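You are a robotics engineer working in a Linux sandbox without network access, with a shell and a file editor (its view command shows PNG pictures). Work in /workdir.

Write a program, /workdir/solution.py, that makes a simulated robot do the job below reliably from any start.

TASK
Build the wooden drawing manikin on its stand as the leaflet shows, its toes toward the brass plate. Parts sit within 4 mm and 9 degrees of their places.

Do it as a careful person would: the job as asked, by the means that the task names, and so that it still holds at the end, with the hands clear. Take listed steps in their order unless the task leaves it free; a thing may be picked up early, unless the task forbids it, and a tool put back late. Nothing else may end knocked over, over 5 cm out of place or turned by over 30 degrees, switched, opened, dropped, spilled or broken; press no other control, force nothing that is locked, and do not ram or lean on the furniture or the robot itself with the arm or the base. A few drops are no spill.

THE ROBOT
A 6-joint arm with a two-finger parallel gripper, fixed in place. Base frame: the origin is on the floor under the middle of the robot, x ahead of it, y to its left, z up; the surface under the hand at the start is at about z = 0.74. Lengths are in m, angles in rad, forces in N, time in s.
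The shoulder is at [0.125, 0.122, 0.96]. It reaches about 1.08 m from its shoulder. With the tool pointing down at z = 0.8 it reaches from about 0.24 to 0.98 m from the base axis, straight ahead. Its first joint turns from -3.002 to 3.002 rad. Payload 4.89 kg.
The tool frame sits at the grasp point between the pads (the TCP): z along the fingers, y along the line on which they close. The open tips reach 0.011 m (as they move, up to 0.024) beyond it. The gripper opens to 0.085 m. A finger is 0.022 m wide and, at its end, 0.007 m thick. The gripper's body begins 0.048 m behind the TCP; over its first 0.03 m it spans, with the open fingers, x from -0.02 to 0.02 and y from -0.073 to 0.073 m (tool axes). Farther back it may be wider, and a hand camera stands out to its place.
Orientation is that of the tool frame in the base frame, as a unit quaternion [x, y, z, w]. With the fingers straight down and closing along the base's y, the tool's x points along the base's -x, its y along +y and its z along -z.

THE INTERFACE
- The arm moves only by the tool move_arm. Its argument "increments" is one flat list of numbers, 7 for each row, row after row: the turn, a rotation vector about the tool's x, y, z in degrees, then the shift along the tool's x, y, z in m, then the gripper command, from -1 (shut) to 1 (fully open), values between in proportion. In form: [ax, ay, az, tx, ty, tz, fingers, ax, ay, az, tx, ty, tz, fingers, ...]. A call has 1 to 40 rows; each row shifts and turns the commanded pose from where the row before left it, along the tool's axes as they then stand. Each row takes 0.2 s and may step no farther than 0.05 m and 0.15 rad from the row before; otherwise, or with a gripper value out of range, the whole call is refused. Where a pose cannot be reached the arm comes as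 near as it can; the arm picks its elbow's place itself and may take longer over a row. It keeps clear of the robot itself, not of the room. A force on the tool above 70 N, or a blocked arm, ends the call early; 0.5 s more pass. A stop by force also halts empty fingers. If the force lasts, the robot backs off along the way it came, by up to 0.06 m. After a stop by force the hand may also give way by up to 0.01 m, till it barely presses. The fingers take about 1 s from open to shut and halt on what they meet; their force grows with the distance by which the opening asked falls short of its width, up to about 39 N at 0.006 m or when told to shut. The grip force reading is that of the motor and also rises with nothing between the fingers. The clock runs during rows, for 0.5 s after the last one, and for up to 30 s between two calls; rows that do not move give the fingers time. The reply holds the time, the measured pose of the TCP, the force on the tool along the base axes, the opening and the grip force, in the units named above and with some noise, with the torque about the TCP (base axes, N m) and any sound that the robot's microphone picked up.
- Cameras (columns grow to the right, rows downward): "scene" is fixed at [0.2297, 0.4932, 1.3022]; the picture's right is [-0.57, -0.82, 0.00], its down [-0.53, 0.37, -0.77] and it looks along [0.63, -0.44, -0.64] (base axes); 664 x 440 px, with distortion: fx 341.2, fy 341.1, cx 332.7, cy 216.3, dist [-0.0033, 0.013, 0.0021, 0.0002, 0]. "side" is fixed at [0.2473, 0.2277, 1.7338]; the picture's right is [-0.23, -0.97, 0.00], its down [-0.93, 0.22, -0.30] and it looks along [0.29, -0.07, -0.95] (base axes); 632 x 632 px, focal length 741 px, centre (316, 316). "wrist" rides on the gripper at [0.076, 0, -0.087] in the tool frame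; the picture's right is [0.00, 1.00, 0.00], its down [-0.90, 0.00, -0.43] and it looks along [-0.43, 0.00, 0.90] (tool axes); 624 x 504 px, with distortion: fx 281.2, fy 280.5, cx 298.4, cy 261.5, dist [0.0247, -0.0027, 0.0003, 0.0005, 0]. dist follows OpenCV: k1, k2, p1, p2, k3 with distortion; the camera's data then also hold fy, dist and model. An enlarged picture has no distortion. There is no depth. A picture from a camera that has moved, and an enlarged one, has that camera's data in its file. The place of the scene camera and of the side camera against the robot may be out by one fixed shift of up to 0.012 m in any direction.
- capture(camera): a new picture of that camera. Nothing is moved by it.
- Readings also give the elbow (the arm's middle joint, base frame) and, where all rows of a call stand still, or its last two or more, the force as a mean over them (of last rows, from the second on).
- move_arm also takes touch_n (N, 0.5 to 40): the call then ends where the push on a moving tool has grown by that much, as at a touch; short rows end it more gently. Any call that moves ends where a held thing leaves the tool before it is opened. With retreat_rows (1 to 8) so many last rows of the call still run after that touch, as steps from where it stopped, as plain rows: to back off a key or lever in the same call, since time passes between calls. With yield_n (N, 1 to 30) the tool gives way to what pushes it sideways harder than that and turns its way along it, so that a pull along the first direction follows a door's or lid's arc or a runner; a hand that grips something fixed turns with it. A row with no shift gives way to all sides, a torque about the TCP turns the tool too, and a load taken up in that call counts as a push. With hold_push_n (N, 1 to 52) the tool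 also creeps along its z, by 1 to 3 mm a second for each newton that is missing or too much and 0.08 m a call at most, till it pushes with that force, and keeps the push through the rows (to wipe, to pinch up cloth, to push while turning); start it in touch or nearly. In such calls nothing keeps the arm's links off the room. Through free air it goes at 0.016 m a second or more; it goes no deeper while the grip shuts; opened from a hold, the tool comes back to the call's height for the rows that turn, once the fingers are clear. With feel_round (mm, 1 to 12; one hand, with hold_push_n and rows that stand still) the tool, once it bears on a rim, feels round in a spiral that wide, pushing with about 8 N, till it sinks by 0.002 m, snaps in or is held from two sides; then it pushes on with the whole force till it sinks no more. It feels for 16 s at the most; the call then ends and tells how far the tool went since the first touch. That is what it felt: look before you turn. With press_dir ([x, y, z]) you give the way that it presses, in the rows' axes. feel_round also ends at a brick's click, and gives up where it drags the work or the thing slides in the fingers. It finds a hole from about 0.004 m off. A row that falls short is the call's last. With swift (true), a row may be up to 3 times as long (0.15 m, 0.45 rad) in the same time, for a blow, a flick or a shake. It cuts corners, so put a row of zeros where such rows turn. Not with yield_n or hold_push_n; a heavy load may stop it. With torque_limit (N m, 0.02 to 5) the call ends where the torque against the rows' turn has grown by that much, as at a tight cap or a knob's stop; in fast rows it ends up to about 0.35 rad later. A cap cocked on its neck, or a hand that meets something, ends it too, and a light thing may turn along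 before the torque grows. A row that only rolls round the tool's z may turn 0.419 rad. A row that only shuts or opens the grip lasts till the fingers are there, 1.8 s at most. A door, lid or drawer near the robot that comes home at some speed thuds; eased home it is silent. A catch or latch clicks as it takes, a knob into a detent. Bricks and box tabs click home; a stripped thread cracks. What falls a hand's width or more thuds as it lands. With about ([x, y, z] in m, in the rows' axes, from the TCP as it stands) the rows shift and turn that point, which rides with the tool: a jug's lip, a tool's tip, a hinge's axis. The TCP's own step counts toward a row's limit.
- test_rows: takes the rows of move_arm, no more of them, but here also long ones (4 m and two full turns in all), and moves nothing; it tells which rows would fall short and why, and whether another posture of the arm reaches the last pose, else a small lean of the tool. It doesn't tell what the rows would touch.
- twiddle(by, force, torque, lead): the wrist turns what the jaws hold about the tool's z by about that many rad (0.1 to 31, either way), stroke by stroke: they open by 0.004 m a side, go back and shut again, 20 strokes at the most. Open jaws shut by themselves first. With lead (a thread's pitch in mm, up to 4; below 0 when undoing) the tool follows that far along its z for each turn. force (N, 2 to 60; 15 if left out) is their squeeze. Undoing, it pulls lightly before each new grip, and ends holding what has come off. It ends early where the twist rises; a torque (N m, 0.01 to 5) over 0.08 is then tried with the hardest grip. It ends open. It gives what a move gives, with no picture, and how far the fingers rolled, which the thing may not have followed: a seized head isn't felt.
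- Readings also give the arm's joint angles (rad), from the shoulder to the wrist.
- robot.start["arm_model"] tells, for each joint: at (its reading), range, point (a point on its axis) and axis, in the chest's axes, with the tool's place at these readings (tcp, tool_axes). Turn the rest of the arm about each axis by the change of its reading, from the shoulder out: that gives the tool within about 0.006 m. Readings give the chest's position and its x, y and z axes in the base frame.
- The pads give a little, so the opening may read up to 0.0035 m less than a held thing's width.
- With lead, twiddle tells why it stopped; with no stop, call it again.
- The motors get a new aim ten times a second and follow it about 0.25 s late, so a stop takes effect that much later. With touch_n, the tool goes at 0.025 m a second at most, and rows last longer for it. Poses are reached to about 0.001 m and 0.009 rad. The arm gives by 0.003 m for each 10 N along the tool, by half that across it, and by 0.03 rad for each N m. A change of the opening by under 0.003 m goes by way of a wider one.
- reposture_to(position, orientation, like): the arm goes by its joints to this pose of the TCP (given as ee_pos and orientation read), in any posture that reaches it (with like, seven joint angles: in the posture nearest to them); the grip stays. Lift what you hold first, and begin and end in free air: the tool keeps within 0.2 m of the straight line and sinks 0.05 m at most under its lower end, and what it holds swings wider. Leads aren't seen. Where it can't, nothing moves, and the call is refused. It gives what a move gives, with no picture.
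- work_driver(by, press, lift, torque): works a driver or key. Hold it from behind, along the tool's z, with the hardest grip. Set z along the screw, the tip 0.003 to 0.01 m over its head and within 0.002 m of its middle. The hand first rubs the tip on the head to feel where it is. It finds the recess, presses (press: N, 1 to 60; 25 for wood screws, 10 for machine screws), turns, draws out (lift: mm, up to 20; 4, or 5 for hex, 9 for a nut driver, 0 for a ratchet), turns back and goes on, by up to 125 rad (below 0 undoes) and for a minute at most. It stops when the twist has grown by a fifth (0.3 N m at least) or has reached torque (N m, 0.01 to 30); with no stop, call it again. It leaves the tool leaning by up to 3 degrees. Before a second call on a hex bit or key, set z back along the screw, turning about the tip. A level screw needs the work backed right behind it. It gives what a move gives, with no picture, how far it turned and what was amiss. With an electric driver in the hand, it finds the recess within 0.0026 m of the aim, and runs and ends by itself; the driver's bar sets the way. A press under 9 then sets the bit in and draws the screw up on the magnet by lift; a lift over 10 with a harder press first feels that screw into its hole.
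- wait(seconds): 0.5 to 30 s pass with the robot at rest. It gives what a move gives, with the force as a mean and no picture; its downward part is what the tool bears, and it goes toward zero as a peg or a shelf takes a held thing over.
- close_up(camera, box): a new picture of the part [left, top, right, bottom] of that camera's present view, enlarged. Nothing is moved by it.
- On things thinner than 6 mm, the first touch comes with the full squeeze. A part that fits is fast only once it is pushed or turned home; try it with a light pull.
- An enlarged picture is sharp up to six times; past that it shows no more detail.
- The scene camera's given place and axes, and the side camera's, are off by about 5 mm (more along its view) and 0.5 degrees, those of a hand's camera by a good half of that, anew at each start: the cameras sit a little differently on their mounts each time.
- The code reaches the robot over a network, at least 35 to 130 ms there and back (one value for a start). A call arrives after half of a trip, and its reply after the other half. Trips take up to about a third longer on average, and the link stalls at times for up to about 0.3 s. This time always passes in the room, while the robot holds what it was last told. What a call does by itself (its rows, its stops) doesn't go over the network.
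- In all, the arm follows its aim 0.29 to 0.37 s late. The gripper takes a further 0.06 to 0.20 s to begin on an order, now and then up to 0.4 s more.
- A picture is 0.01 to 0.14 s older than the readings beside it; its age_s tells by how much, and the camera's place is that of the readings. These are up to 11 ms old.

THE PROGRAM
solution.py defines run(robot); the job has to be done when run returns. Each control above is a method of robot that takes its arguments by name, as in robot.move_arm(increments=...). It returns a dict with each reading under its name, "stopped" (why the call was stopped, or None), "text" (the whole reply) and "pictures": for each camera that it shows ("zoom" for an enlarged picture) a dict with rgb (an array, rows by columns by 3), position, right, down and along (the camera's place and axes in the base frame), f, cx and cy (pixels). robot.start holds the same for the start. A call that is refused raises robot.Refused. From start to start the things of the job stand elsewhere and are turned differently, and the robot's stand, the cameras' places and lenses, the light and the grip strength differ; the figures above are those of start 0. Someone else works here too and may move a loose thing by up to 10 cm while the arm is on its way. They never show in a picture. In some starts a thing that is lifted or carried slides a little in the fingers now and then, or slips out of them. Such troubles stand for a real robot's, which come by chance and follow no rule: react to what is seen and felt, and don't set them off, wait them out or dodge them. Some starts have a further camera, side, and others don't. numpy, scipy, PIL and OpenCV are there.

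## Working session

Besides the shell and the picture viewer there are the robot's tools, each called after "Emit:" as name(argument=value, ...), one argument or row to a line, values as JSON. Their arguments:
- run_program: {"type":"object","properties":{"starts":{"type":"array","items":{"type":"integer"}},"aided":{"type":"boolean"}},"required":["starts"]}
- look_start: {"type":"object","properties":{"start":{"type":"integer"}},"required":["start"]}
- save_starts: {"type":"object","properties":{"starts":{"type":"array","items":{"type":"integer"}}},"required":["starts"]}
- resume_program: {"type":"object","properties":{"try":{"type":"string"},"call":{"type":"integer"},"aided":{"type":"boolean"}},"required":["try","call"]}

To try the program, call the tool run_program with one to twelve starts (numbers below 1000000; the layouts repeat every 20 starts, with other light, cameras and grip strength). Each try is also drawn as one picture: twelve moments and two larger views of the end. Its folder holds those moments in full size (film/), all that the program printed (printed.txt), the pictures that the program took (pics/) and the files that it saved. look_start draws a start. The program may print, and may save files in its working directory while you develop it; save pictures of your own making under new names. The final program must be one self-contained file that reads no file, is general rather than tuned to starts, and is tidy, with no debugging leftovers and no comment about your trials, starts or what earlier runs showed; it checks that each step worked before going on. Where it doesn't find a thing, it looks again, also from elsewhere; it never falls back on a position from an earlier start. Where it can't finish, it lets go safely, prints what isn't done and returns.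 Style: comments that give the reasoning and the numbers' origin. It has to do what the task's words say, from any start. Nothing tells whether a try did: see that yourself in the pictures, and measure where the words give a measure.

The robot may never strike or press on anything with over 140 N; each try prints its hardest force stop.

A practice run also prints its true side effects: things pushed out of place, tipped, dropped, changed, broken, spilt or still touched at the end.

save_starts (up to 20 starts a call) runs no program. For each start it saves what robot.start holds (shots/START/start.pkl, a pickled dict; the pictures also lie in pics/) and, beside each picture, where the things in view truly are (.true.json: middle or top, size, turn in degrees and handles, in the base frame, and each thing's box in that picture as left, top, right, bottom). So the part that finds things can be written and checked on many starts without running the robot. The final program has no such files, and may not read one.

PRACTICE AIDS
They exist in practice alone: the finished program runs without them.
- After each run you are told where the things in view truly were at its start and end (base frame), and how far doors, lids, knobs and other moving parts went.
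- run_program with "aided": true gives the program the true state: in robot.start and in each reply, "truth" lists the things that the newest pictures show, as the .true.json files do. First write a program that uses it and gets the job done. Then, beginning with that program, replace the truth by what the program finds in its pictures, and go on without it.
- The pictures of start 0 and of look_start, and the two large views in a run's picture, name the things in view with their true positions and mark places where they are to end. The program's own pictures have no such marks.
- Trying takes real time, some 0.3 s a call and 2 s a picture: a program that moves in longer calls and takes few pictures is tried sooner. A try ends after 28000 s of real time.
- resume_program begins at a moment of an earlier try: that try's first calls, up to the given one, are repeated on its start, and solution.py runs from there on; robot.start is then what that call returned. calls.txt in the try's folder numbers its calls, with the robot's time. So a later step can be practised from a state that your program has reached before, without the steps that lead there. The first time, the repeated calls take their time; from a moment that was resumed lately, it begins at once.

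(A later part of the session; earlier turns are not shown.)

```bash
cd /workdir; cat src/j_job.py src/z_run.py
```

```text
# ---------------------------------------------------------------- the job

# With how many newtons a part is pushed home: first, and if that isn't enough. The chamfers turn a push into a
# sideways force, and at shoulder height 1 N of that tips the stand; an elbow sinks under even less.
PUSHES = {"foot": (3.5, 7), "shin": (3.5, 7), "thigh": (3.5, 7), "pelvis": (2.5, 5), "waist ball": (2.5, 5),
          "chest": (2.5, 5), "head": (2.5, 5), "upper arm": (2.5,), "forearm": (0.7,)}
# Where the socket is tried, round by round: (along the camera's view, across it). A chamfer catches 1.6 mm of error;
# the arm's own error is new with each move, and the camera is least sure along its view.
PROBES = [[(0, 0)], [(0, 0), (1.6, 0), (-1.6, 0)], [(0, 1.5), (0, -1.5), (3, 0), (-3, 0)]]
# An arm that is let go tips about the rim of its shoulder till the peg holds it.
SAG = shift(10.5, 0, 0) @ about("y", 3.7) @ shift(-10.5, 0, 0)


class Seat:
    """A part's place, on the seats below. plunge is how far above that place its socket meets the peg, pin or rod.

    The chest has some play on the rod and each arm on its shoulder, so the place of an arm's part is given in
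    the frame of the part that carries it; any other in that of the stand.
    """

    def __init__(self, kind, x, z, plunge, below=(), yaw=0):
        self.kind, self.plunge, self.below = kind, plunge, below
        self.pose = upright((x, 0, z), yaw)
        self.carrier = below[0] if kind in ("upper arm", "forearm") else None
        self.sag = SAG if kind == "upper arm" else np.eye(4)
        self.part = None


def seats():
    """In the leaflet's order. Each height is the one below plus that part's own; the rod ends at 233, the pins at 50."""
    feet = [Seat("foot", x, 20, 30) for x in (-16, 16)]
    shins = [Seat("shin", x, 40, 10, [foot]) for x, foot in zip((-16, 16), feet)]
    thighs = [Seat("thigh", x, 98, 10, [shin]) for x, shin in zip((-16, 16), shins)]
    pelvis = Seat("pelvis", 0, 158, 75, thighs)
    ball = Seat("waist ball", 0, 186, 47, [pelvis])
    chest = Seat("chest", 0, 204, 29, [ball])
    head = Seat("head", 0, 261.15, 10, [chest])
    arms = [Seat("upper arm", x, 34.07, 10, [chest], yaw) for x, yaw in ((-42, 180), (42, 0))]
    return feet + shins + thighs + [pelvis, ball, chest, head] + arms + [Seat("forearm", 52, 14.57, 10, [arm]) for arm in arms]


class Job(Handler):
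    def __init__(self, robot):
        super().__init__(robot)
        self.seats = seats()
        self.lost_near = None   # where a part was missed that has not been looked for yet
        self.shaken = False     # whether something may have shifted the stand or knocked a part off it

    def lose(self, thing):
        """Have a part looked for afresh, round where it was."""
        self.lost_near = thing.middle
        self.forget(thing)

    def place_of(self, seat):
        return (seat.carrier.part if seat.carrier else self.room.stand).pose @ seat.pose

    def ends_of(self, seat):
        return [self.place_of(seat) @ about("z", yaw) for yaw in ALIKE[seat.kind]]

    def nearest_end(self, seat, thing):
        return min(self.ends_of(seat), key=lambda end: apart(end, thing.pose)[1])

    def height_on(self, seat, thing, over=4):
        """How far above its place a part is that has the seat's peg, pin or rod in its socket, or at most over mm
        under it; else None."""
        x, y, z = (inverse(self.place_of(seat)) @ thing.pose)[:3, 3]
        return z if np.hypot(x, y) < 8 and z < seat.plunge + over and lean_of(thing.pose) < 20 else None

    # ------------------------------------------------------------ looking at what is built

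    def follow_play(self, seats, views):
        """Fit the parts on these seats, each with all that it carries, within the play of its socket."""
        for seat in seats:
            parts = [seat.part]
            for other in self.seats:
                if other.part and other.carrier and other.carrier.part in parts:
                    parts.append(other.part)
            play = 0.7 if seat.carrier else 0.4
            fit = self.fit([seat.part], views, (play, play, 0.1, 0.1, 0.1, 3), 4, seat.part.pose)
            for part in parts if fit.match > 0.5 and fit.points > 25 else []:
                part.pose = fit.change @ part.pose

    def measure_carrier(self, seat):
        """From straight above the seat of an arm's part: where the play of chest and upper arm has put it."""
        carriers = [carrier for carrier in (seat.carrier.carrier, seat.carrier) if carrier]
        now = yaw_of(self.arm.aim @ about("x", 180))
        choices = [(distance, now + turn, 0) for distance in (220, 260, 320) for turn in (0, 45, -45, 90, -90, 135, -135, 180)]
        if self.view_from(self.place_of(seat)[:3, 3], choices, (0, -0.42, 1)):
            for carrier in carriers:
                self.follow_play([carrier], [self.zoom(np.vstack([carrier.part.corners + 6, carrier.part.corners - 6]))])

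    def side_views(self, things):
        """For each of these parts on the stand, its pictures from the manikin's left and right."""
        points, views = np.vstack([thing.corners for thing in things]), [[] for _ in things]
        for turn in (-50, 50):
            choices = [(distance, yaw_of(self.room.stand.pose) - 90 + side + turn + more, tilt)
                       for more in (0, 20, -20) for side in (0, 180) for distance in range(280, 500, 40) for tilt in (35, 20)]
            if self.view_from((points.min(0) + points.max(0)) / 2, choices, (0, -0.2, 1)):
                for thing, its_views in zip(things, views):
                    its_views.append(self.zoom((thing.middle + CUBE * (thing.shape.radius + 5) * 0.8)))
        return views

    def find_on(self, seat, thing, views, starts):
        """The pose near its seat in which the views show a part best, fitted from each of starts; or None."""
        play, best = 1.5 if seat.carrier else 0.5, (0.5, None)
        for index, start in enumerate(starts):
            freedom = (2, 2, 3, 5, 5, 6) if index else (play, play, 3, 1, 1, 3)
            thing.pose = start
            fit = self.fit([thing], views, freedom, 3, start)
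            # The first start is the likeliest, so another must fit clearly better.
            if fit.points >= 25 and fit.match - 0.08 * bool(index) > best[0]:
                best = fit.match - 0.08 * bool(index), fit.change @ start
        thing.pose = starts[0] if best[1] is None else best[1]
        return best[1]

    def is_home(self, seat, thing):
        """Within three quarters of the task's 4 mm and 9 degrees, which leaves the rest for the camera's error."""
        off = inverse(self.nearest_end(seat, thing) @ seat.sag) @ thing.pose
        return np.linalg.norm(off[:3, 3]) < 3 and lean_of(off) < 6.5 and (ALIKE[seat.kind] is ROUND or abs(yaw_of(off)) < 6.5)

    def examine(self, seat, thing, views):
        """Tell from side views whether a part is home. One that has stuck sits higher, and may lean; a forearm
        has nothing that keeps it from being turned."""
        end = self.nearest_end(seat, thing) @ seat.sag
        heights = sorted({0, 5, 10, *range(int(seat.plunge), 10, -5)})
        starts = [end] + [end @ shift(0, 0, height) for height in heights] \
            + [end @ shift(0, 0, 6) @ about(axis, lean) for axis in "xy" for lean in (-10, 10)] \
            + [end @ about("z", yaw) for yaw in (-60, -30, 30, 60, 90) if seat.kind == "forearm"]
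        if self.find_on(seat, thing, views, starts) is None:
            raise Lost(thing, "did not stay on")
        if not self.is_home(seat, thing):
            raise Trouble(f"the {thing.kind} is not home")

    def check_seat(self, seat, thing):
        """See that the part just let go is home: from where the hand is, and in doubt from two sides."""
        if self.find_on(seat, thing, [self.zoom(thing.corners)], [thing.pose @ seat.sag]) is None \
                or not self.is_home(seat, thing):
            self.examine(seat, thing, self.side_views([thing])[0])
        thing.pose = self.nearest_end(seat, thing) @ seat.sag   # the socket is more exact than the camera
        seat.part = thing
        self.room.built.append(thing)

    def inspect(self):
        """Measure the stand anew and look at the parts that carry nothing: if these are home, so is all below them."""
        self.measure_stand()
        filled = [seat for seat in self.seats if seat.part]
        tops = [seat for seat in filled if not any(seat in other.below for other in filled)]
        for seat in tops:
            if seat.carrier:
                self.measure_carrier(seat)
        for seat, views in zip(tops, self.side_views([seat.part for seat in tops]) if tops else []):
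            thing, pose = seat.part, seat.part.pose
            try:
                self.examine(seat, thing, views)
            except Trouble:
                seat.part = None
                self.room.built.remove(thing)
                raise
            thing.pose = pose
        self.shaken = False

    # ------------------------------------------------------------ fitting a part

    def press(self, seat, end):
        """Lower the part along its seat's axis, giving way to what the chamfers tell. Gives the height that is left."""
        arm, pushes = self.arm, list(PUSHES[seat.kind])

        def height(tool):
            return (inverse(end) @ tool @ self.load.grip)[2, 3]

        for _ in range(10):
            arm.feel(shift(*-end[:3, 2] * (height(arm.aim) + 3)) @ arm.aim, pushes[0], 2)
            if height(arm.pose) < 1.5:
                break
            arm.rest()
            sideways = arm.force * (1, 1, 0)
            if np.linalg.norm(sideways) > 0.7 + 0.15 * abs(arm.force[2]):
                # The arm gives 0.15 mm for each newton; a little more gets it off the chamfer.
                arm.send([shift(*unit(sideways) * min(0.35 + 0.15 * np.linalg.norm(sideways), 1)) @ arm.aim])
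            elif len(pushes) > 1:
                pushes.pop(0)
            else:
                break
        return height(arm.pose)

    def insert(self, seat, end, probes):
        """Try the socket at each of the probes. Tells whether it went on so far that the part can be let go."""
        arm = self.arm
        entry = end @ shift(0, 0, seat.plunge + 2.5) @ inverse(self.load.grip)
        along, across = unit(entry[:3, 0] * (1, 1, 0)), unit(entry[:3, 1] * (1, 1, 0))
        for a, b in probes:
            arm.feel(shift(*along * a + across * b) @ entry, PUSHES[seat.kind][-1])
            self.press(seat, end)
            slid = self.load_has_slid()
            # With 6.5 mm of the peg in its socket it stays on, and mostly drops home by itself.
            if (inverse(end) @ self.load.thing.pose)[2, 3] < seat.plunge - 6.5:
                return True
            arm.go(shift(*end[:3, 2] * (entry[2, 3] - arm.aim[2, 3] + 5 * slid)) @ arm.aim, 4)
            if slid:
                break
        return False

    def place(self, seat):
        """Take the part in the fingers to its seat, and let go of it there."""
        end = None

        def hover():
            """The pose for the last look. A leg passes the rod by under 2 mm, so it keeps 8 mm farther off."""
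            nonlocal end
            end = self.best_end(self.ends_of(seat))
            if end is None:
                raise NoWay(f"the {seat.kind} has slid too far in the fingers")
            out = (end[:3, 3] - self.room.stand.pose[:3, 3]) * (1, 1, 0) / 2 * (seat.carrier is None)
            return shift(*out) @ end @ shift(0, 0, seat.plunge + 15) @ inverse(self.load.grip)

        for probes in PROBES:
            if probes is not PROBES[0] and seat.carrier:
                self.measure_carrier(seat)
            self.reach(hover)
            if self.insert(seat, end, probes):
                return self.let_go(end)
            self.shaken = probes is not PROBES[0]
        raise Trouble(f"the {seat.kind} does not go on")

    def reseat(self, seat):
        """Set a part straight that has stuck on its way down, and push it home. Pulling might lift what is below."""
        arm, load = self.arm, self.load
        end, height = self.nearest_end(seat, load.thing), self.height_on(seat, load.thing) or 0
        arm.follow(line(arm.aim, end @ shift(0, 0, height) @ inverse(load.grip), 1, 2))
        if self.press(seat, end) > seat.plunge - 6.5:
            raise Trouble(f"the {seat.kind} is stuck")
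        self.let_go(end)

    def unload(self, seat):
        """Get the hand empty after a mishap."""
        arm, load, thing = self.arm, self.load, self.load.thing
        arm.rest()
        thing.pose = arm.pose @ load.grip
        height = self.height_on(seat, thing, 40)
        if arm.gap > load.gap - 6:
            if height is not None and height < seat.plunge + 10:
                arm.feel(shift(0, 0, seat.plunge + 15 - height) @ arm.aim, 10)
            self.put_aside()
            return self.lose(thing)
        self.shaken = True
        if height is not None:   # it may have fallen home
            self.let_go(self.nearest_end(seat, thing))
            return self.check_seat(seat, thing)
        self.load = None
        raise Lost(thing, "slipped out of the fingers")

    # ------------------------------------------------------------ the whole of it

    def step(self, seat):
        """Get one part onto the seat, or at least to where it can be taken there."""
        if self.lost_near is not None or seat.kind not in [thing.kind for thing in self.loose]:
            self.search(seat.kind, self.lost_near)
            self.lost_near = None
        if seat.carrier:
            self.measure_carrier(seat)
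        parts = [thing for thing in self.loose if thing.kind == seat.kind]
        if self.misses:
            self.allow_brushing(parts[0])
        stuck = [thing for thing in parts if self.height_on(seat, thing) is not None]
        # One that has fallen over is first stood up on the table: the slanting grip for that holds poorly.
        standing = [thing for thing in parts if lean_of(thing.pose) < 5]
        plans = [(plan, thing) for thing in stuck or standing if (plan := self.best_grip(thing, self.ends_of(seat)))]
        direct = bool(plans)
        plans = plans or [(plan, thing) for thing in parts if (plan := self.halfway(thing, self.place_of(seat)))]
        if not plans:   # make room round it
            near = [thing for thing in self.loose if 0 < np.linalg.norm(thing.middle - parts[0].middle) < 80]
            plans = [(plan, thing) for thing in near if (plan := self.halfway(thing, thing.pose))]
        if not plans:
            raise Lost(parts[0], "can't be gripped as it seems to lie")
        (_, grip, end), thing = min(plans, key=lambda plan: plan[0][0])
        self.take(thing, grip)
        if thing in stuck:
            self.reseat(seat)
        else:
            self.lift()
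            if not direct:
                self.set_down([end])
                return self.lose(thing)
            self.place(seat)
        self.check_seat(seat, thing)
        self.misses = []

    def order_legs(self):
        """Of two parts side by side, that one goes first whose seat would be harder to get at beside the other."""
        for index in (0, 2, 4):
            pair, costs = self.seats[index:index + 2], []
            for seat, other in (pair, pair[::-1]):
                self.room.things.append(Thing(other.kind, self.place_of(other)))
                costs.append(self.last_grips(seat.kind, self.place_of(seat))[0][0])
                self.room.things.pop()
            self.seats[index:index + 2] = pair if costs[0] >= costs[1] else pair[::-1]

    def build(self):
        self.find_scene()
        self.measure_stand(calibrate=True)
        self.search("foot")
        self.order_legs()
        tries = collections.Counter()
        while True:
            seat = next((seat for seat in self.seats if not seat.part), None)
            tries[seat] += 1
            if tries[seat] > 24:
                raise Hopeless("trying again has not helped")
            try:
                if self.load:
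                    self.unload(seat)
                elif self.shaken or not seat:
                    self.inspect()
                    if not seat:
                        return
                else:
                    self.step(seat)
            except Trouble as trouble:
                print(f"Trying again: {trouble}.")
                self.misses.append(self.arm.pose)
                if isinstance(trouble, Lost):
                    self.lose(trouble.thing)

    def give_up(self):
        """Put down what is held, and take the hand clear."""
        if self.load:
            with contextlib.suppress(Trouble):
                self.put_aside()
        if self.room.stand and not self.load:
            self.look_down_on(self.room.stand.middle)


def run(robot):
    job = Job(robot)
    try:
        job.build()
        print("The manikin is built.")
    except (Trouble, Hopeless, robot.Refused) as reason:
        print(f"Stopped: {reason}. Not on the stand:", ", ".join(seat.kind for seat in job.seats if not seat.part) or "nothing")
        with contextlib.suppress(Trouble, Hopeless, robot.Refused):
            job.give_up()
```

```bash
cd /workdir; cat src/h_look.py
```

```text
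# ---------------------------------------------------------------- looking round

SURVEY_HEIGHT = 1130   # of the TCP: the fingertips then pass 100 mm over the leaflet, the tallest thing on the table
KIT = ["foot", "shin", "thigh", "upper arm", "forearm"] * 2 + ["pelvis", "waist ball", "chest", "head"]


def bearing_of(point):
    return np.degrees(np.arctan2(point[1], point[0]))


class Lookout:
    """Moves the hand's camera about and keeps the room's record of where things are."""

    def __init__(self, robot):
        self.arm = Arm(robot)
        self.room = Room(self.arm.kin)
        self.load = None
        self.missing = list(KIT)   # the kinds of the parts whose place is not known

    @property
    def loose(self):
        return [thing for thing in self.room.things if thing.kind in KIT and thing not in self.room.built
                and not (self.load and thing is self.load.thing)]

    def forget(self, thing):
        self.room.things.remove(thing)
        self.missing.append(thing.kind)

    # ------------------------------------------------------------ pictures

    def way_to(self, goal, opening=None):
        """The best way to goal that the robot itself agrees to, as Room.routes gives them; or None."""
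        arm, room = self.arm, self.room
        ways = room.carries(arm.aim, goal, self.load) if self.load else room.routes(arm.aim, goal, (arm.gap, opening or arm.gap))
        for across, inward in itertools.islice(ways, 24):
            anywhere, at_goal = arm.objections(across + inward)
            if not anywhere:
                return across, inward
            if at_goal:
                break
        return None

    def view_from(self, point, choices, ray=(0, 0, 1)):
        """Go to the first free place of choices (distance, azimuth, tilt) that has point on that ray of the camera."""
        arm, room = self.arm, self.room
        for distance, azimuth, tilt in choices:
            turn = pointing(azimuth, tilt)
            goal = shift(*point - moved(turn @ arm.mount, unit(ray) * distance)) @ turn
            lower = shift(0, 0, -20) @ goal
            if room.keeps_off(lower, arm.gap) and room.passable(lower, arm.gap, self.load) \
                    and room.clearance(goal, arm.gap, self.load) > 25 and (way := self.way_to(goal)):
                arm.travel(way[0] + way[1])
                return True
        return False

    def zoom(self, points):
        """A picture that these points just fill, enlarged at most the six times that stay sharp."""
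        lens = self.arm.lens
        size = np.array(lens["rgb"].shape[1::-1])
        local = moved(inverse(self.arm.pose @ self.arm.mount), points)
        at = lens["f"] * local[:, :2] / np.maximum(local[:, 2:], 10) + [lens["cx"], lens["cy"]]
        low, high = np.clip(at.min(0), 0, size), np.clip(at.max(0), 0, size)
        half = size / 2 * np.clip(((high - low + 24) / size).max(), 1 / 6, 1)
        middle = np.clip((low + high) / 2, half, size - half)
        return self.arm.picture(tuple(np.round(np.r_[middle - half, middle + half])))

    def tiles(self):
        """The upper three fifths of the picture, which the fingers leave free, in two halves that overlap."""
        height, width = self.arm.lens["rgb"].shape[:2]
        return [self.arm.picture((left * width, 0, (left + 0.6) * width, 0.6 * height)) for left in (0, 0.4)]

    def fit(self, things, views, freedom, doubt, pivot=None, **more):
        if self.load and self.load.thing not in things:
            self.load.thing.pose = views[0].tool @ self.load.grip
        others = [thing for thing in self.room.things if thing not in things]
        pivot = upright(things[0].pose[:3, 3], 0) if pivot is None else pivot
        return Fit(things, others, views, self.arm.mount, pivot, freedom, doubt, **more)

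    def refit(self, thing, views, doubt):
        """Fit a part that lies loose. One on its side may have rolled or may lean on something."""
        tipping = (0.05, 0, 0) if lean_of(thing.pose) < 5 else (0.3, 4, 4)
        return self.fit([thing], views, (doubt, doubt, *tipping, 6), doubt,
                        upright(moved(thing.pose, thing.shape.mass_centre), 0))

    # ------------------------------------------------------------ the stand and what stands round it

    def views_from_above(self, stops):
        """A picture from each of the stops (bearing, azimuth, tilt) that is in reach, high over all things."""
        arm, views = self.arm, []
        for bearing, azimuth, tilt in stops:
            goal = about("z", bearing) @ shift(540, 0, SURVEY_HEIGHT) @ pointing(azimuth, tilt)
            if way := arm.kin.swing(arm.aim, goal, 45):
                arm.travel(way)
                views.append(arm.picture())
        return views

    def find_leaflet(self, views, stand):
        """The leaflet's pose, or None. Its print gives its plane; where it stands in that plane, its edges tell."""
        rough, width = spot_leaflet(views, self.arm.mount, stand)
        facing = bearing_of(stand if rough is None else moved(rough, (0, 75, 0)))
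        if width < 340 and abs(facing + 17) < 50:   # the print is 380 mm wide, so some of it was out of the pictures
            views = views + self.views_from_above([(facing + turn, 180 - 1.5 * turn, 35) for turn in (-10, 10)])
            rough, _ = spot_leaflet(views, self.arm.mount, stand)
        best = 0.75, None
        for along in range(-150, 151, 25) if rough is not None else []:
            leaflet = Thing("leaflet", rough @ shift(along, 0, 0))
            fit = self.fit([leaflet], views, (12, 12, 0.01, 0, 0, 3), 12, leaflet.pose, mount_freedom=(3, 0.3))
            if fit.match > best[0] and fit.points > 100:
                best = fit.match, fit.change @ leaflet.pose
        return best[1]

    def find_scene(self):
        """The stand, the leaflet and, if it shows, the rack: well enough to keep clear of them."""
        arm, room, views = self.arm, self.room, []
        arm.go(shift(0, 0, SURVEY_HEIGHT - arm.aim[2, 3]) @ arm.aim, 40)
        ahead = [(15, 180, 0), (15, 180, 35), (-17, 180, 35), (-17, 180, 0), (-50, 180, 0), (-50, 180, 35)]
        aside = [(-45, 130, 15), (-30, 180, -15), (-15, 130, 20), (-15, 230, 20), (0, 180, -15), (15, 230, 15)]
        for stops in (ahead[::1 if bearing_of(arm.aim[:3, 3]) > -17 else -1], aside, ahead):
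            views += self.views_from_above(stops)
            middle = spot_stand(views, arm.mount, room.table)
            if middle is None:
                continue
            foot = np.r_[middle[:2], room.table]
            cast = table_colour(views, arm.mount, foot)
            arm.cast, views = arm.cast * cast, [view.without(cast) for view in views]
            leaflet = self.find_leaflet(views, foot)
            if leaflet is not None:
                room.stand = Thing("stand", stand_pose(views, arm.mount, middle, room.table))
                room.leaflet = Thing("leaflet", leaflet)
                room.things, room.built = [room.stand, room.leaflet], [room.stand]
                return self.note_rack(views)
        raise Hopeless("the stand and its leaflet are not to be seen")

    def note_rack(self, views):
        """Put the rack on record if it shows. If it has been shifted, so have the parts on it."""
        room = self.room
        poses = [pose for view in views if (pose := spot_rack(view, view.tool @ self.arm.mount, room.table)) is not None]
        if not poses or room.rack and apart(poses[0], room.rack.pose)[0] < 15:
            return
        for thing in self.loose if room.rack else []:
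            if self.ground_at(thing.middle) == room.table + 12:
                self.forget(thing)
        if room.rack:
            room.things.remove(room.rack)
        room.rack = Thing("rack", poses[0])
        room.things.append(room.rack)

    def view_stand(self):
        """Pictures of the stand from all round: steep and flat in turn, and high and low in the picture."""
        stand, views = self.room.stand, []
        for turn, tilt, row in ((60, 25, 0), (120, -10, 0.15), (180, 45, -0.4), (240, -10, 0), (300, 35, -0.3)):
            choices = [(distance, bearing_of(stand.middle) + turn, lean)
                       for distance in range(240, 500, 30) for lean in (tilt, tilt - 15)]
            if self.view_from(moved(stand.pose, (0, 0, 40)), choices, (0, -0.35 if self.load else row, 1)):
                views += [self.zoom(moved(stand.pose, stand.shape.pieces[0].points)), self.arm.picture()]
        return views

    def move_built(self, change):
        for thing in self.room.built:
            thing.pose = change @ thing.pose

    def respot_stand(self, views):
        """Put the stand's rough pose on record, if it shows in these views."""
        arm, room = self.arm, self.room
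        middle = spot_stand(views, arm.mount, room.table)
        if middle is not None:
            self.move_built(stand_pose(views, arm.mount, middle, room.table) @ inverse(room.stand.pose))
        return middle is not None

    def turn_stand(self, views):
        """Fingers and manikin may hide the plate, so try every turn. A fit draws in from 20 degrees off."""
        stand, found = self.room.stand, []
        for yaw in range(0, 360, 20):
            fit = self.fit(self.room.built, views, (6, 6, 0.01, 0, 0, 6), 8)
            found.append((fit.match - 0.08 * bool(yaw), fit.change @ stand.pose))
            self.move_built(stand.pose @ shift(0, -6, 0) @ about("z", 20) @ shift(0, 6, 0) @ inverse(stand.pose))
        self.move_built(max(found, key=lambda pair: pair[0])[1] @ inverse(stand.pose))

    def measure_stand(self, calibrate=False):
        """The stand's exact pose from all round. With calibrate, also the table's height and the camera's true mount."""
        arm, room = self.arm, self.room
        for turn in (180, 130, 230, 180):
            choices = [(distance, bearing_of(room.stand.middle) + turn, 15) for distance in (560, 520, 480)]
            if self.view_from(room.stand.pose[:3, 3], choices, (0, -0.35, 1)):
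                self.respot_stand([arm.picture()])
            views = self.view_stand()
            if len(views) < 6 or not self.respot_stand(views):
                continue
            self.turn_stand(views[1::2])
            fit = self.fit(room.built, views, (6, 6, 1 if calibrate else 0.01, 0, 0, 6), 8,
                           mount_freedom=(4, 0.4) if calibrate else (0, 0))
            # If the stand was shifted between two views, some of them disagree with the rest.
            if fit.match > 0.6 and fit.worst > 0.45:
                self.move_built(fit.change)
                arm.mount, room.table = fit.mount, room.stand.pose[2, 3]
                return
        raise Hopeless("the stand is not to be found")

    def stand_has_moved(self):
        """Whether the stand is no longer where it was, by what shows of it from here. If so, find it again."""
        room = self.room
        fit = self.fit(room.built, [self.arm.picture()], (3, 3, 0.05, 0, 0, 2), 3)
        distance, angle = apart(room.stand.pose, fit.change @ room.stand.pose)
        # One slanting view may be off by 5 mm or 3 degrees, and by more if it shows only a short piece of the edge.
        if fit.points < 40 or fit.match > 0.45 and (fit.points < 100 or distance < 5.5 and angle < 3.5):
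            return False
        self.measure_stand()
        return True

    # ------------------------------------------------------------ loose parts

    def spots(self):
        """Places that cover the strip of table before the leaflet; a scan takes in about 600 x 350 mm."""
        room = self.room
        x = moved(inverse(room.leaflet.pose), room.stand.middle)[0]
        return [moved(room.leaflet.pose, (x + along, -out, 0)) for out, alongs in
                ((220, (-250, 20, 290)), (360, (250, -30, -300)), (80, (-350, -50, 250)), (250, (480, -550)))
                for along in alongs]

    def look_down_on(self, spot, turn=0):
        """From about 450 mm over the spot, with the spot amid the free part of the picture."""
        facing = yaw_of(self.room.leaflet.pose) - 90 + turn
        choices = [(distance, azimuth, tilt) for tilt in (0, 12, 25) for distance in (480, 430)
                   for azimuth in (facing, bearing_of(spot) + 180 + turn)]
        return self.view_from(np.r_[spot[:2], self.room.table], choices, (0, -0.35, 1))

    def patches(self, view):
        """The patches of wood that nothing known accounts for."""
        room, camera = self.room, view.tool @ self.arm.mount
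        known = [(piece, pose) for piece, pose in posed(room.things) if piece.colour != "blue"
                 and piece is not room.stand.shape.pieces[0]]
        zoom = view.f / (camera[2, 3] - room.table)
        margin = cv2.getStructuringElement(cv2.MORPH_ELLIPSE, (int(2 * zoom) * 2 + 1,) * 2)
        covered = cv2.dilate(silhouette(view, camera, known) | hidden(view, camera, []), margin)
        stand = cv2.dilate(silhouette(view, camera, posed([room.stand])), margin, iterations=2)
        found = []
        wood = wood_mask(view, zoom, stand) & ~covered
        for contour in cv2.findContours(wood, cv2.RETR_EXTERNAL, cv2.CHAIN_APPROX_NONE)[0]:
            if contour.min() > 1 and np.all(contour.max(0) < view.size - 2) and cv2.contourArea(contour) > 40:
                mask = cv2.drawContours(np.zeros_like(covered), [contour], -1, 1, cv2.FILLED) & ~covered
                found.append(Patch(view, camera, mask, covered, room.table + 25))
        # From a forearm seen end on, 15 mm across, to the chest seen flat; and not behind the leaflet's foot.
        return [patch for patch in found if 110 < patch.area < 5000
                and moved(inverse(room.leaflet.pose), patch.place)[1] < 200]

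    def patch_at(self, view, place, within):
        near = [patch for patch in self.patches(view) if np.linalg.norm((patch.place - place)[:2]) < within]
        return max(near, key=lambda patch: patch.area, default=None)

    def ground_at(self, place):
        """The height of what a part at this place lies on: rack, stand or table."""
        room = self.room
        if np.all(abs(moved(inverse(room.rack.pose), place)[:2]) < (90, 60)):
            return room.table + 12
        return room.table + 20 * (np.linalg.norm((place - moved(room.stand.pose, (0, -6, 0)))[:2]) < 68)

    def flat_part(self, things, patch, views):
        """Of parts that lie flat, the one that fits best; and how well, from 0 to 1."""
        found = []
        for thing in things:
            fit = self.refit(thing, views, 3)
            thing.pose = fit.change @ thing.pose
            aside = presence(views[-1], views[-1].tool @ self.arm.mount, thing, self.room.things)
            found.append(((patch.overlap(thing) + fit.match + aside + 0.05 * (lean_of(thing.pose) < 5)) / 3, thing))
        return max(found, key=lambda pair: pair[0], default=(0, None))

    def leaning_part(self, views, place, flat):
        """The missing part that fits the views when it may lie any way, if it does so clearly better than flat."""
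        patches = [patch for view in views if (patch := self.patch_at(view, place, 45))]
        if len(patches) < 2:
            return None

        def score(thing, fit):
            return (np.mean([patch.overlap(thing) for patch in patches]) + fit.match) / 2

        best, part = max(0.68, score(flat, self.refit(flat, views, 0.5)) + 0.04 if flat else 0), None
        for thing in [thing for kind in sorted(set(self.missing)) for thing in leaning_guesses(patches, kind)]:
            fit = self.fit([thing], views, (1.5, 1.5, 1.5, 6, 6, 6), 2, upright(thing.middle, 0))
            thing.pose = fit.change @ thing.pose
            if score(thing, fit) > best and thing.corners[:, 2].min() > self.room.table - 3:
                best, part = score(thing, fit), thing
        return part

    def identify(self, view, place):
        """If a missing part fits the patch at this place, seen in view and then from aside, put it on record."""
        room, patch = self.room, self.patch_at(view, place, 20)
        if not patch or not self.missing:
            return
        ground, few = self.ground_at(patch.place), len(set(self.missing)) <= 3
        things = guesses(patch, sorted(set(self.missing)), ground)
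        if not things and not few:
            return
        # From above alone, a foot or a pelvis on its head looks like one that is upright, a thigh like the ball.
        place = np.r_[patch.place[:2], ground + 20]
        views = [view] + self.side_view(place, [view])
        score, part = self.flat_part(things, patch, views)
        part = part if score > 0.73 else None
        if few and score < 0.9:
            part = self.leaning_part(views + self.side_view(place, views), place, part) or part
        if part:
            if part.kind == "forearm" and ground == room.table + 12 and lean_of(part.pose) < 5:
                # Its hand shows its turn only roughly, but it is packed square to the rack.
                part.pose = upright(part.pose[:3, 3], yaw_of(room.rack.pose))
            self.missing.remove(part.kind)
            room.things.append(part)

    def side_view(self, place, earlier):
        """A list of one picture of this place, slanting by 30 degrees from another side than earlier ones; or none."""
        room, now = self.room, yaw_of(self.arm.aim @ about("x", 180))
        seen_from = np.array([unit((view.tool @ self.arm.mount)[:3, 3] - place) for view in earlier])

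        def awkwardness(azimuth):
            way = moved(about("z", azimuth) @ about("y", 30), (0, 0, 1))
            blocked = first_hit(posed(room.things), place + 280 * way, CUBE * 10 - 280 * way)
            in_front = sum(posed(room.things)[i][0].colour in ("steel", "wood", "paper") for i in blocked if i >= 0)
            return abs(wrapped(azimuth - now)) + 300 * np.any(seen_from @ way > 0.9) + 50 * in_front

        azimuths = sorted(now + np.arange(0, 360, 30), key=awkwardness)
        choices = [(distance, azimuth, 18) for some in (azimuths[:6], azimuths) for distance in (280, 360, 440) for azimuth in some]
        return [self.zoom(place + CUBE * (50, 50, 35))] if self.view_from(place, choices, (0, -0.25, 1)) else []

    def scan(self, spot, turn=0):
        """Look down on a spot: strike off the parts that are no longer there, and identify what is new."""
        if not self.look_down_on(spot, turn):
            return
        if self.arm.gap < OPEN - 5:
            self.arm.fingers(OPEN)
        room, views = self.room, self.tiles()
        self.note_rack(views)
        if room.rack and np.linalg.norm(room.rack.middle - spot) < 150:
            fit = self.fit([room.rack], views, (6, 6, 0.01, 0, 0, 3), 10)
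            room.rack.pose = fit.change @ room.rack.pose if fit.match > 0.6 else room.rack.pose
        for view in views:
            for thing in self.loose:
                if presence(view, view.tool @ self.arm.mount, thing, room.things) < 0.5:
                    self.forget(thing)
        places = []
        for view in views if room.rack and self.missing else []:
            for place in [patch.place for patch in self.patches(view)]:
                if np.linalg.norm((place - spot)[:2]) < 330 and all(np.linalg.norm(place - p) > 15 for p in places):
                    places.append(place)
        for view, place in [(self.zoom(place + CUBE * (55, 55, 25)), place) for place in places]:
            self.identify(view, place)

    def search(self, kind, near=None):
        """Look for the missing parts: first near a place, then all over. If one of this kind is not known by
        then, go on from other sides."""
        room = self.room
        for spot in self.spots():
            if not room.rack:
                self.scan(spot)
        if not room.rack:
            raise Hopeless("the rack is not to be seen")
        if near is None:
            stops = [(room.rack.middle, 0)] + [(spot, 0) for spot in self.spots()[1:]]
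        else:
            stops = [(near, 0), (near + (60, 0, 0), 70)] \
                + [(spot, 0) for spot in sorted(self.spots(), key=lambda spot: np.linalg.norm(spot - near))]
        for round_stops in (stops, [(spot + (40, 40, 0), -60) for spot in self.spots()[:9]], stops):
            for spot, turn in round_stops:
                self.scan(spot, turn)
                if not self.missing:
                    return
            if kind in [thing.kind for thing in self.loose]:
                return
            # One part that was taken for another keeps that other from being found, so begin afresh.
            for thing in self.loose if round_stops is not stops else []:
                self.forget(thing)
        raise Hopeless(f"the {kind} is not to be found")
```

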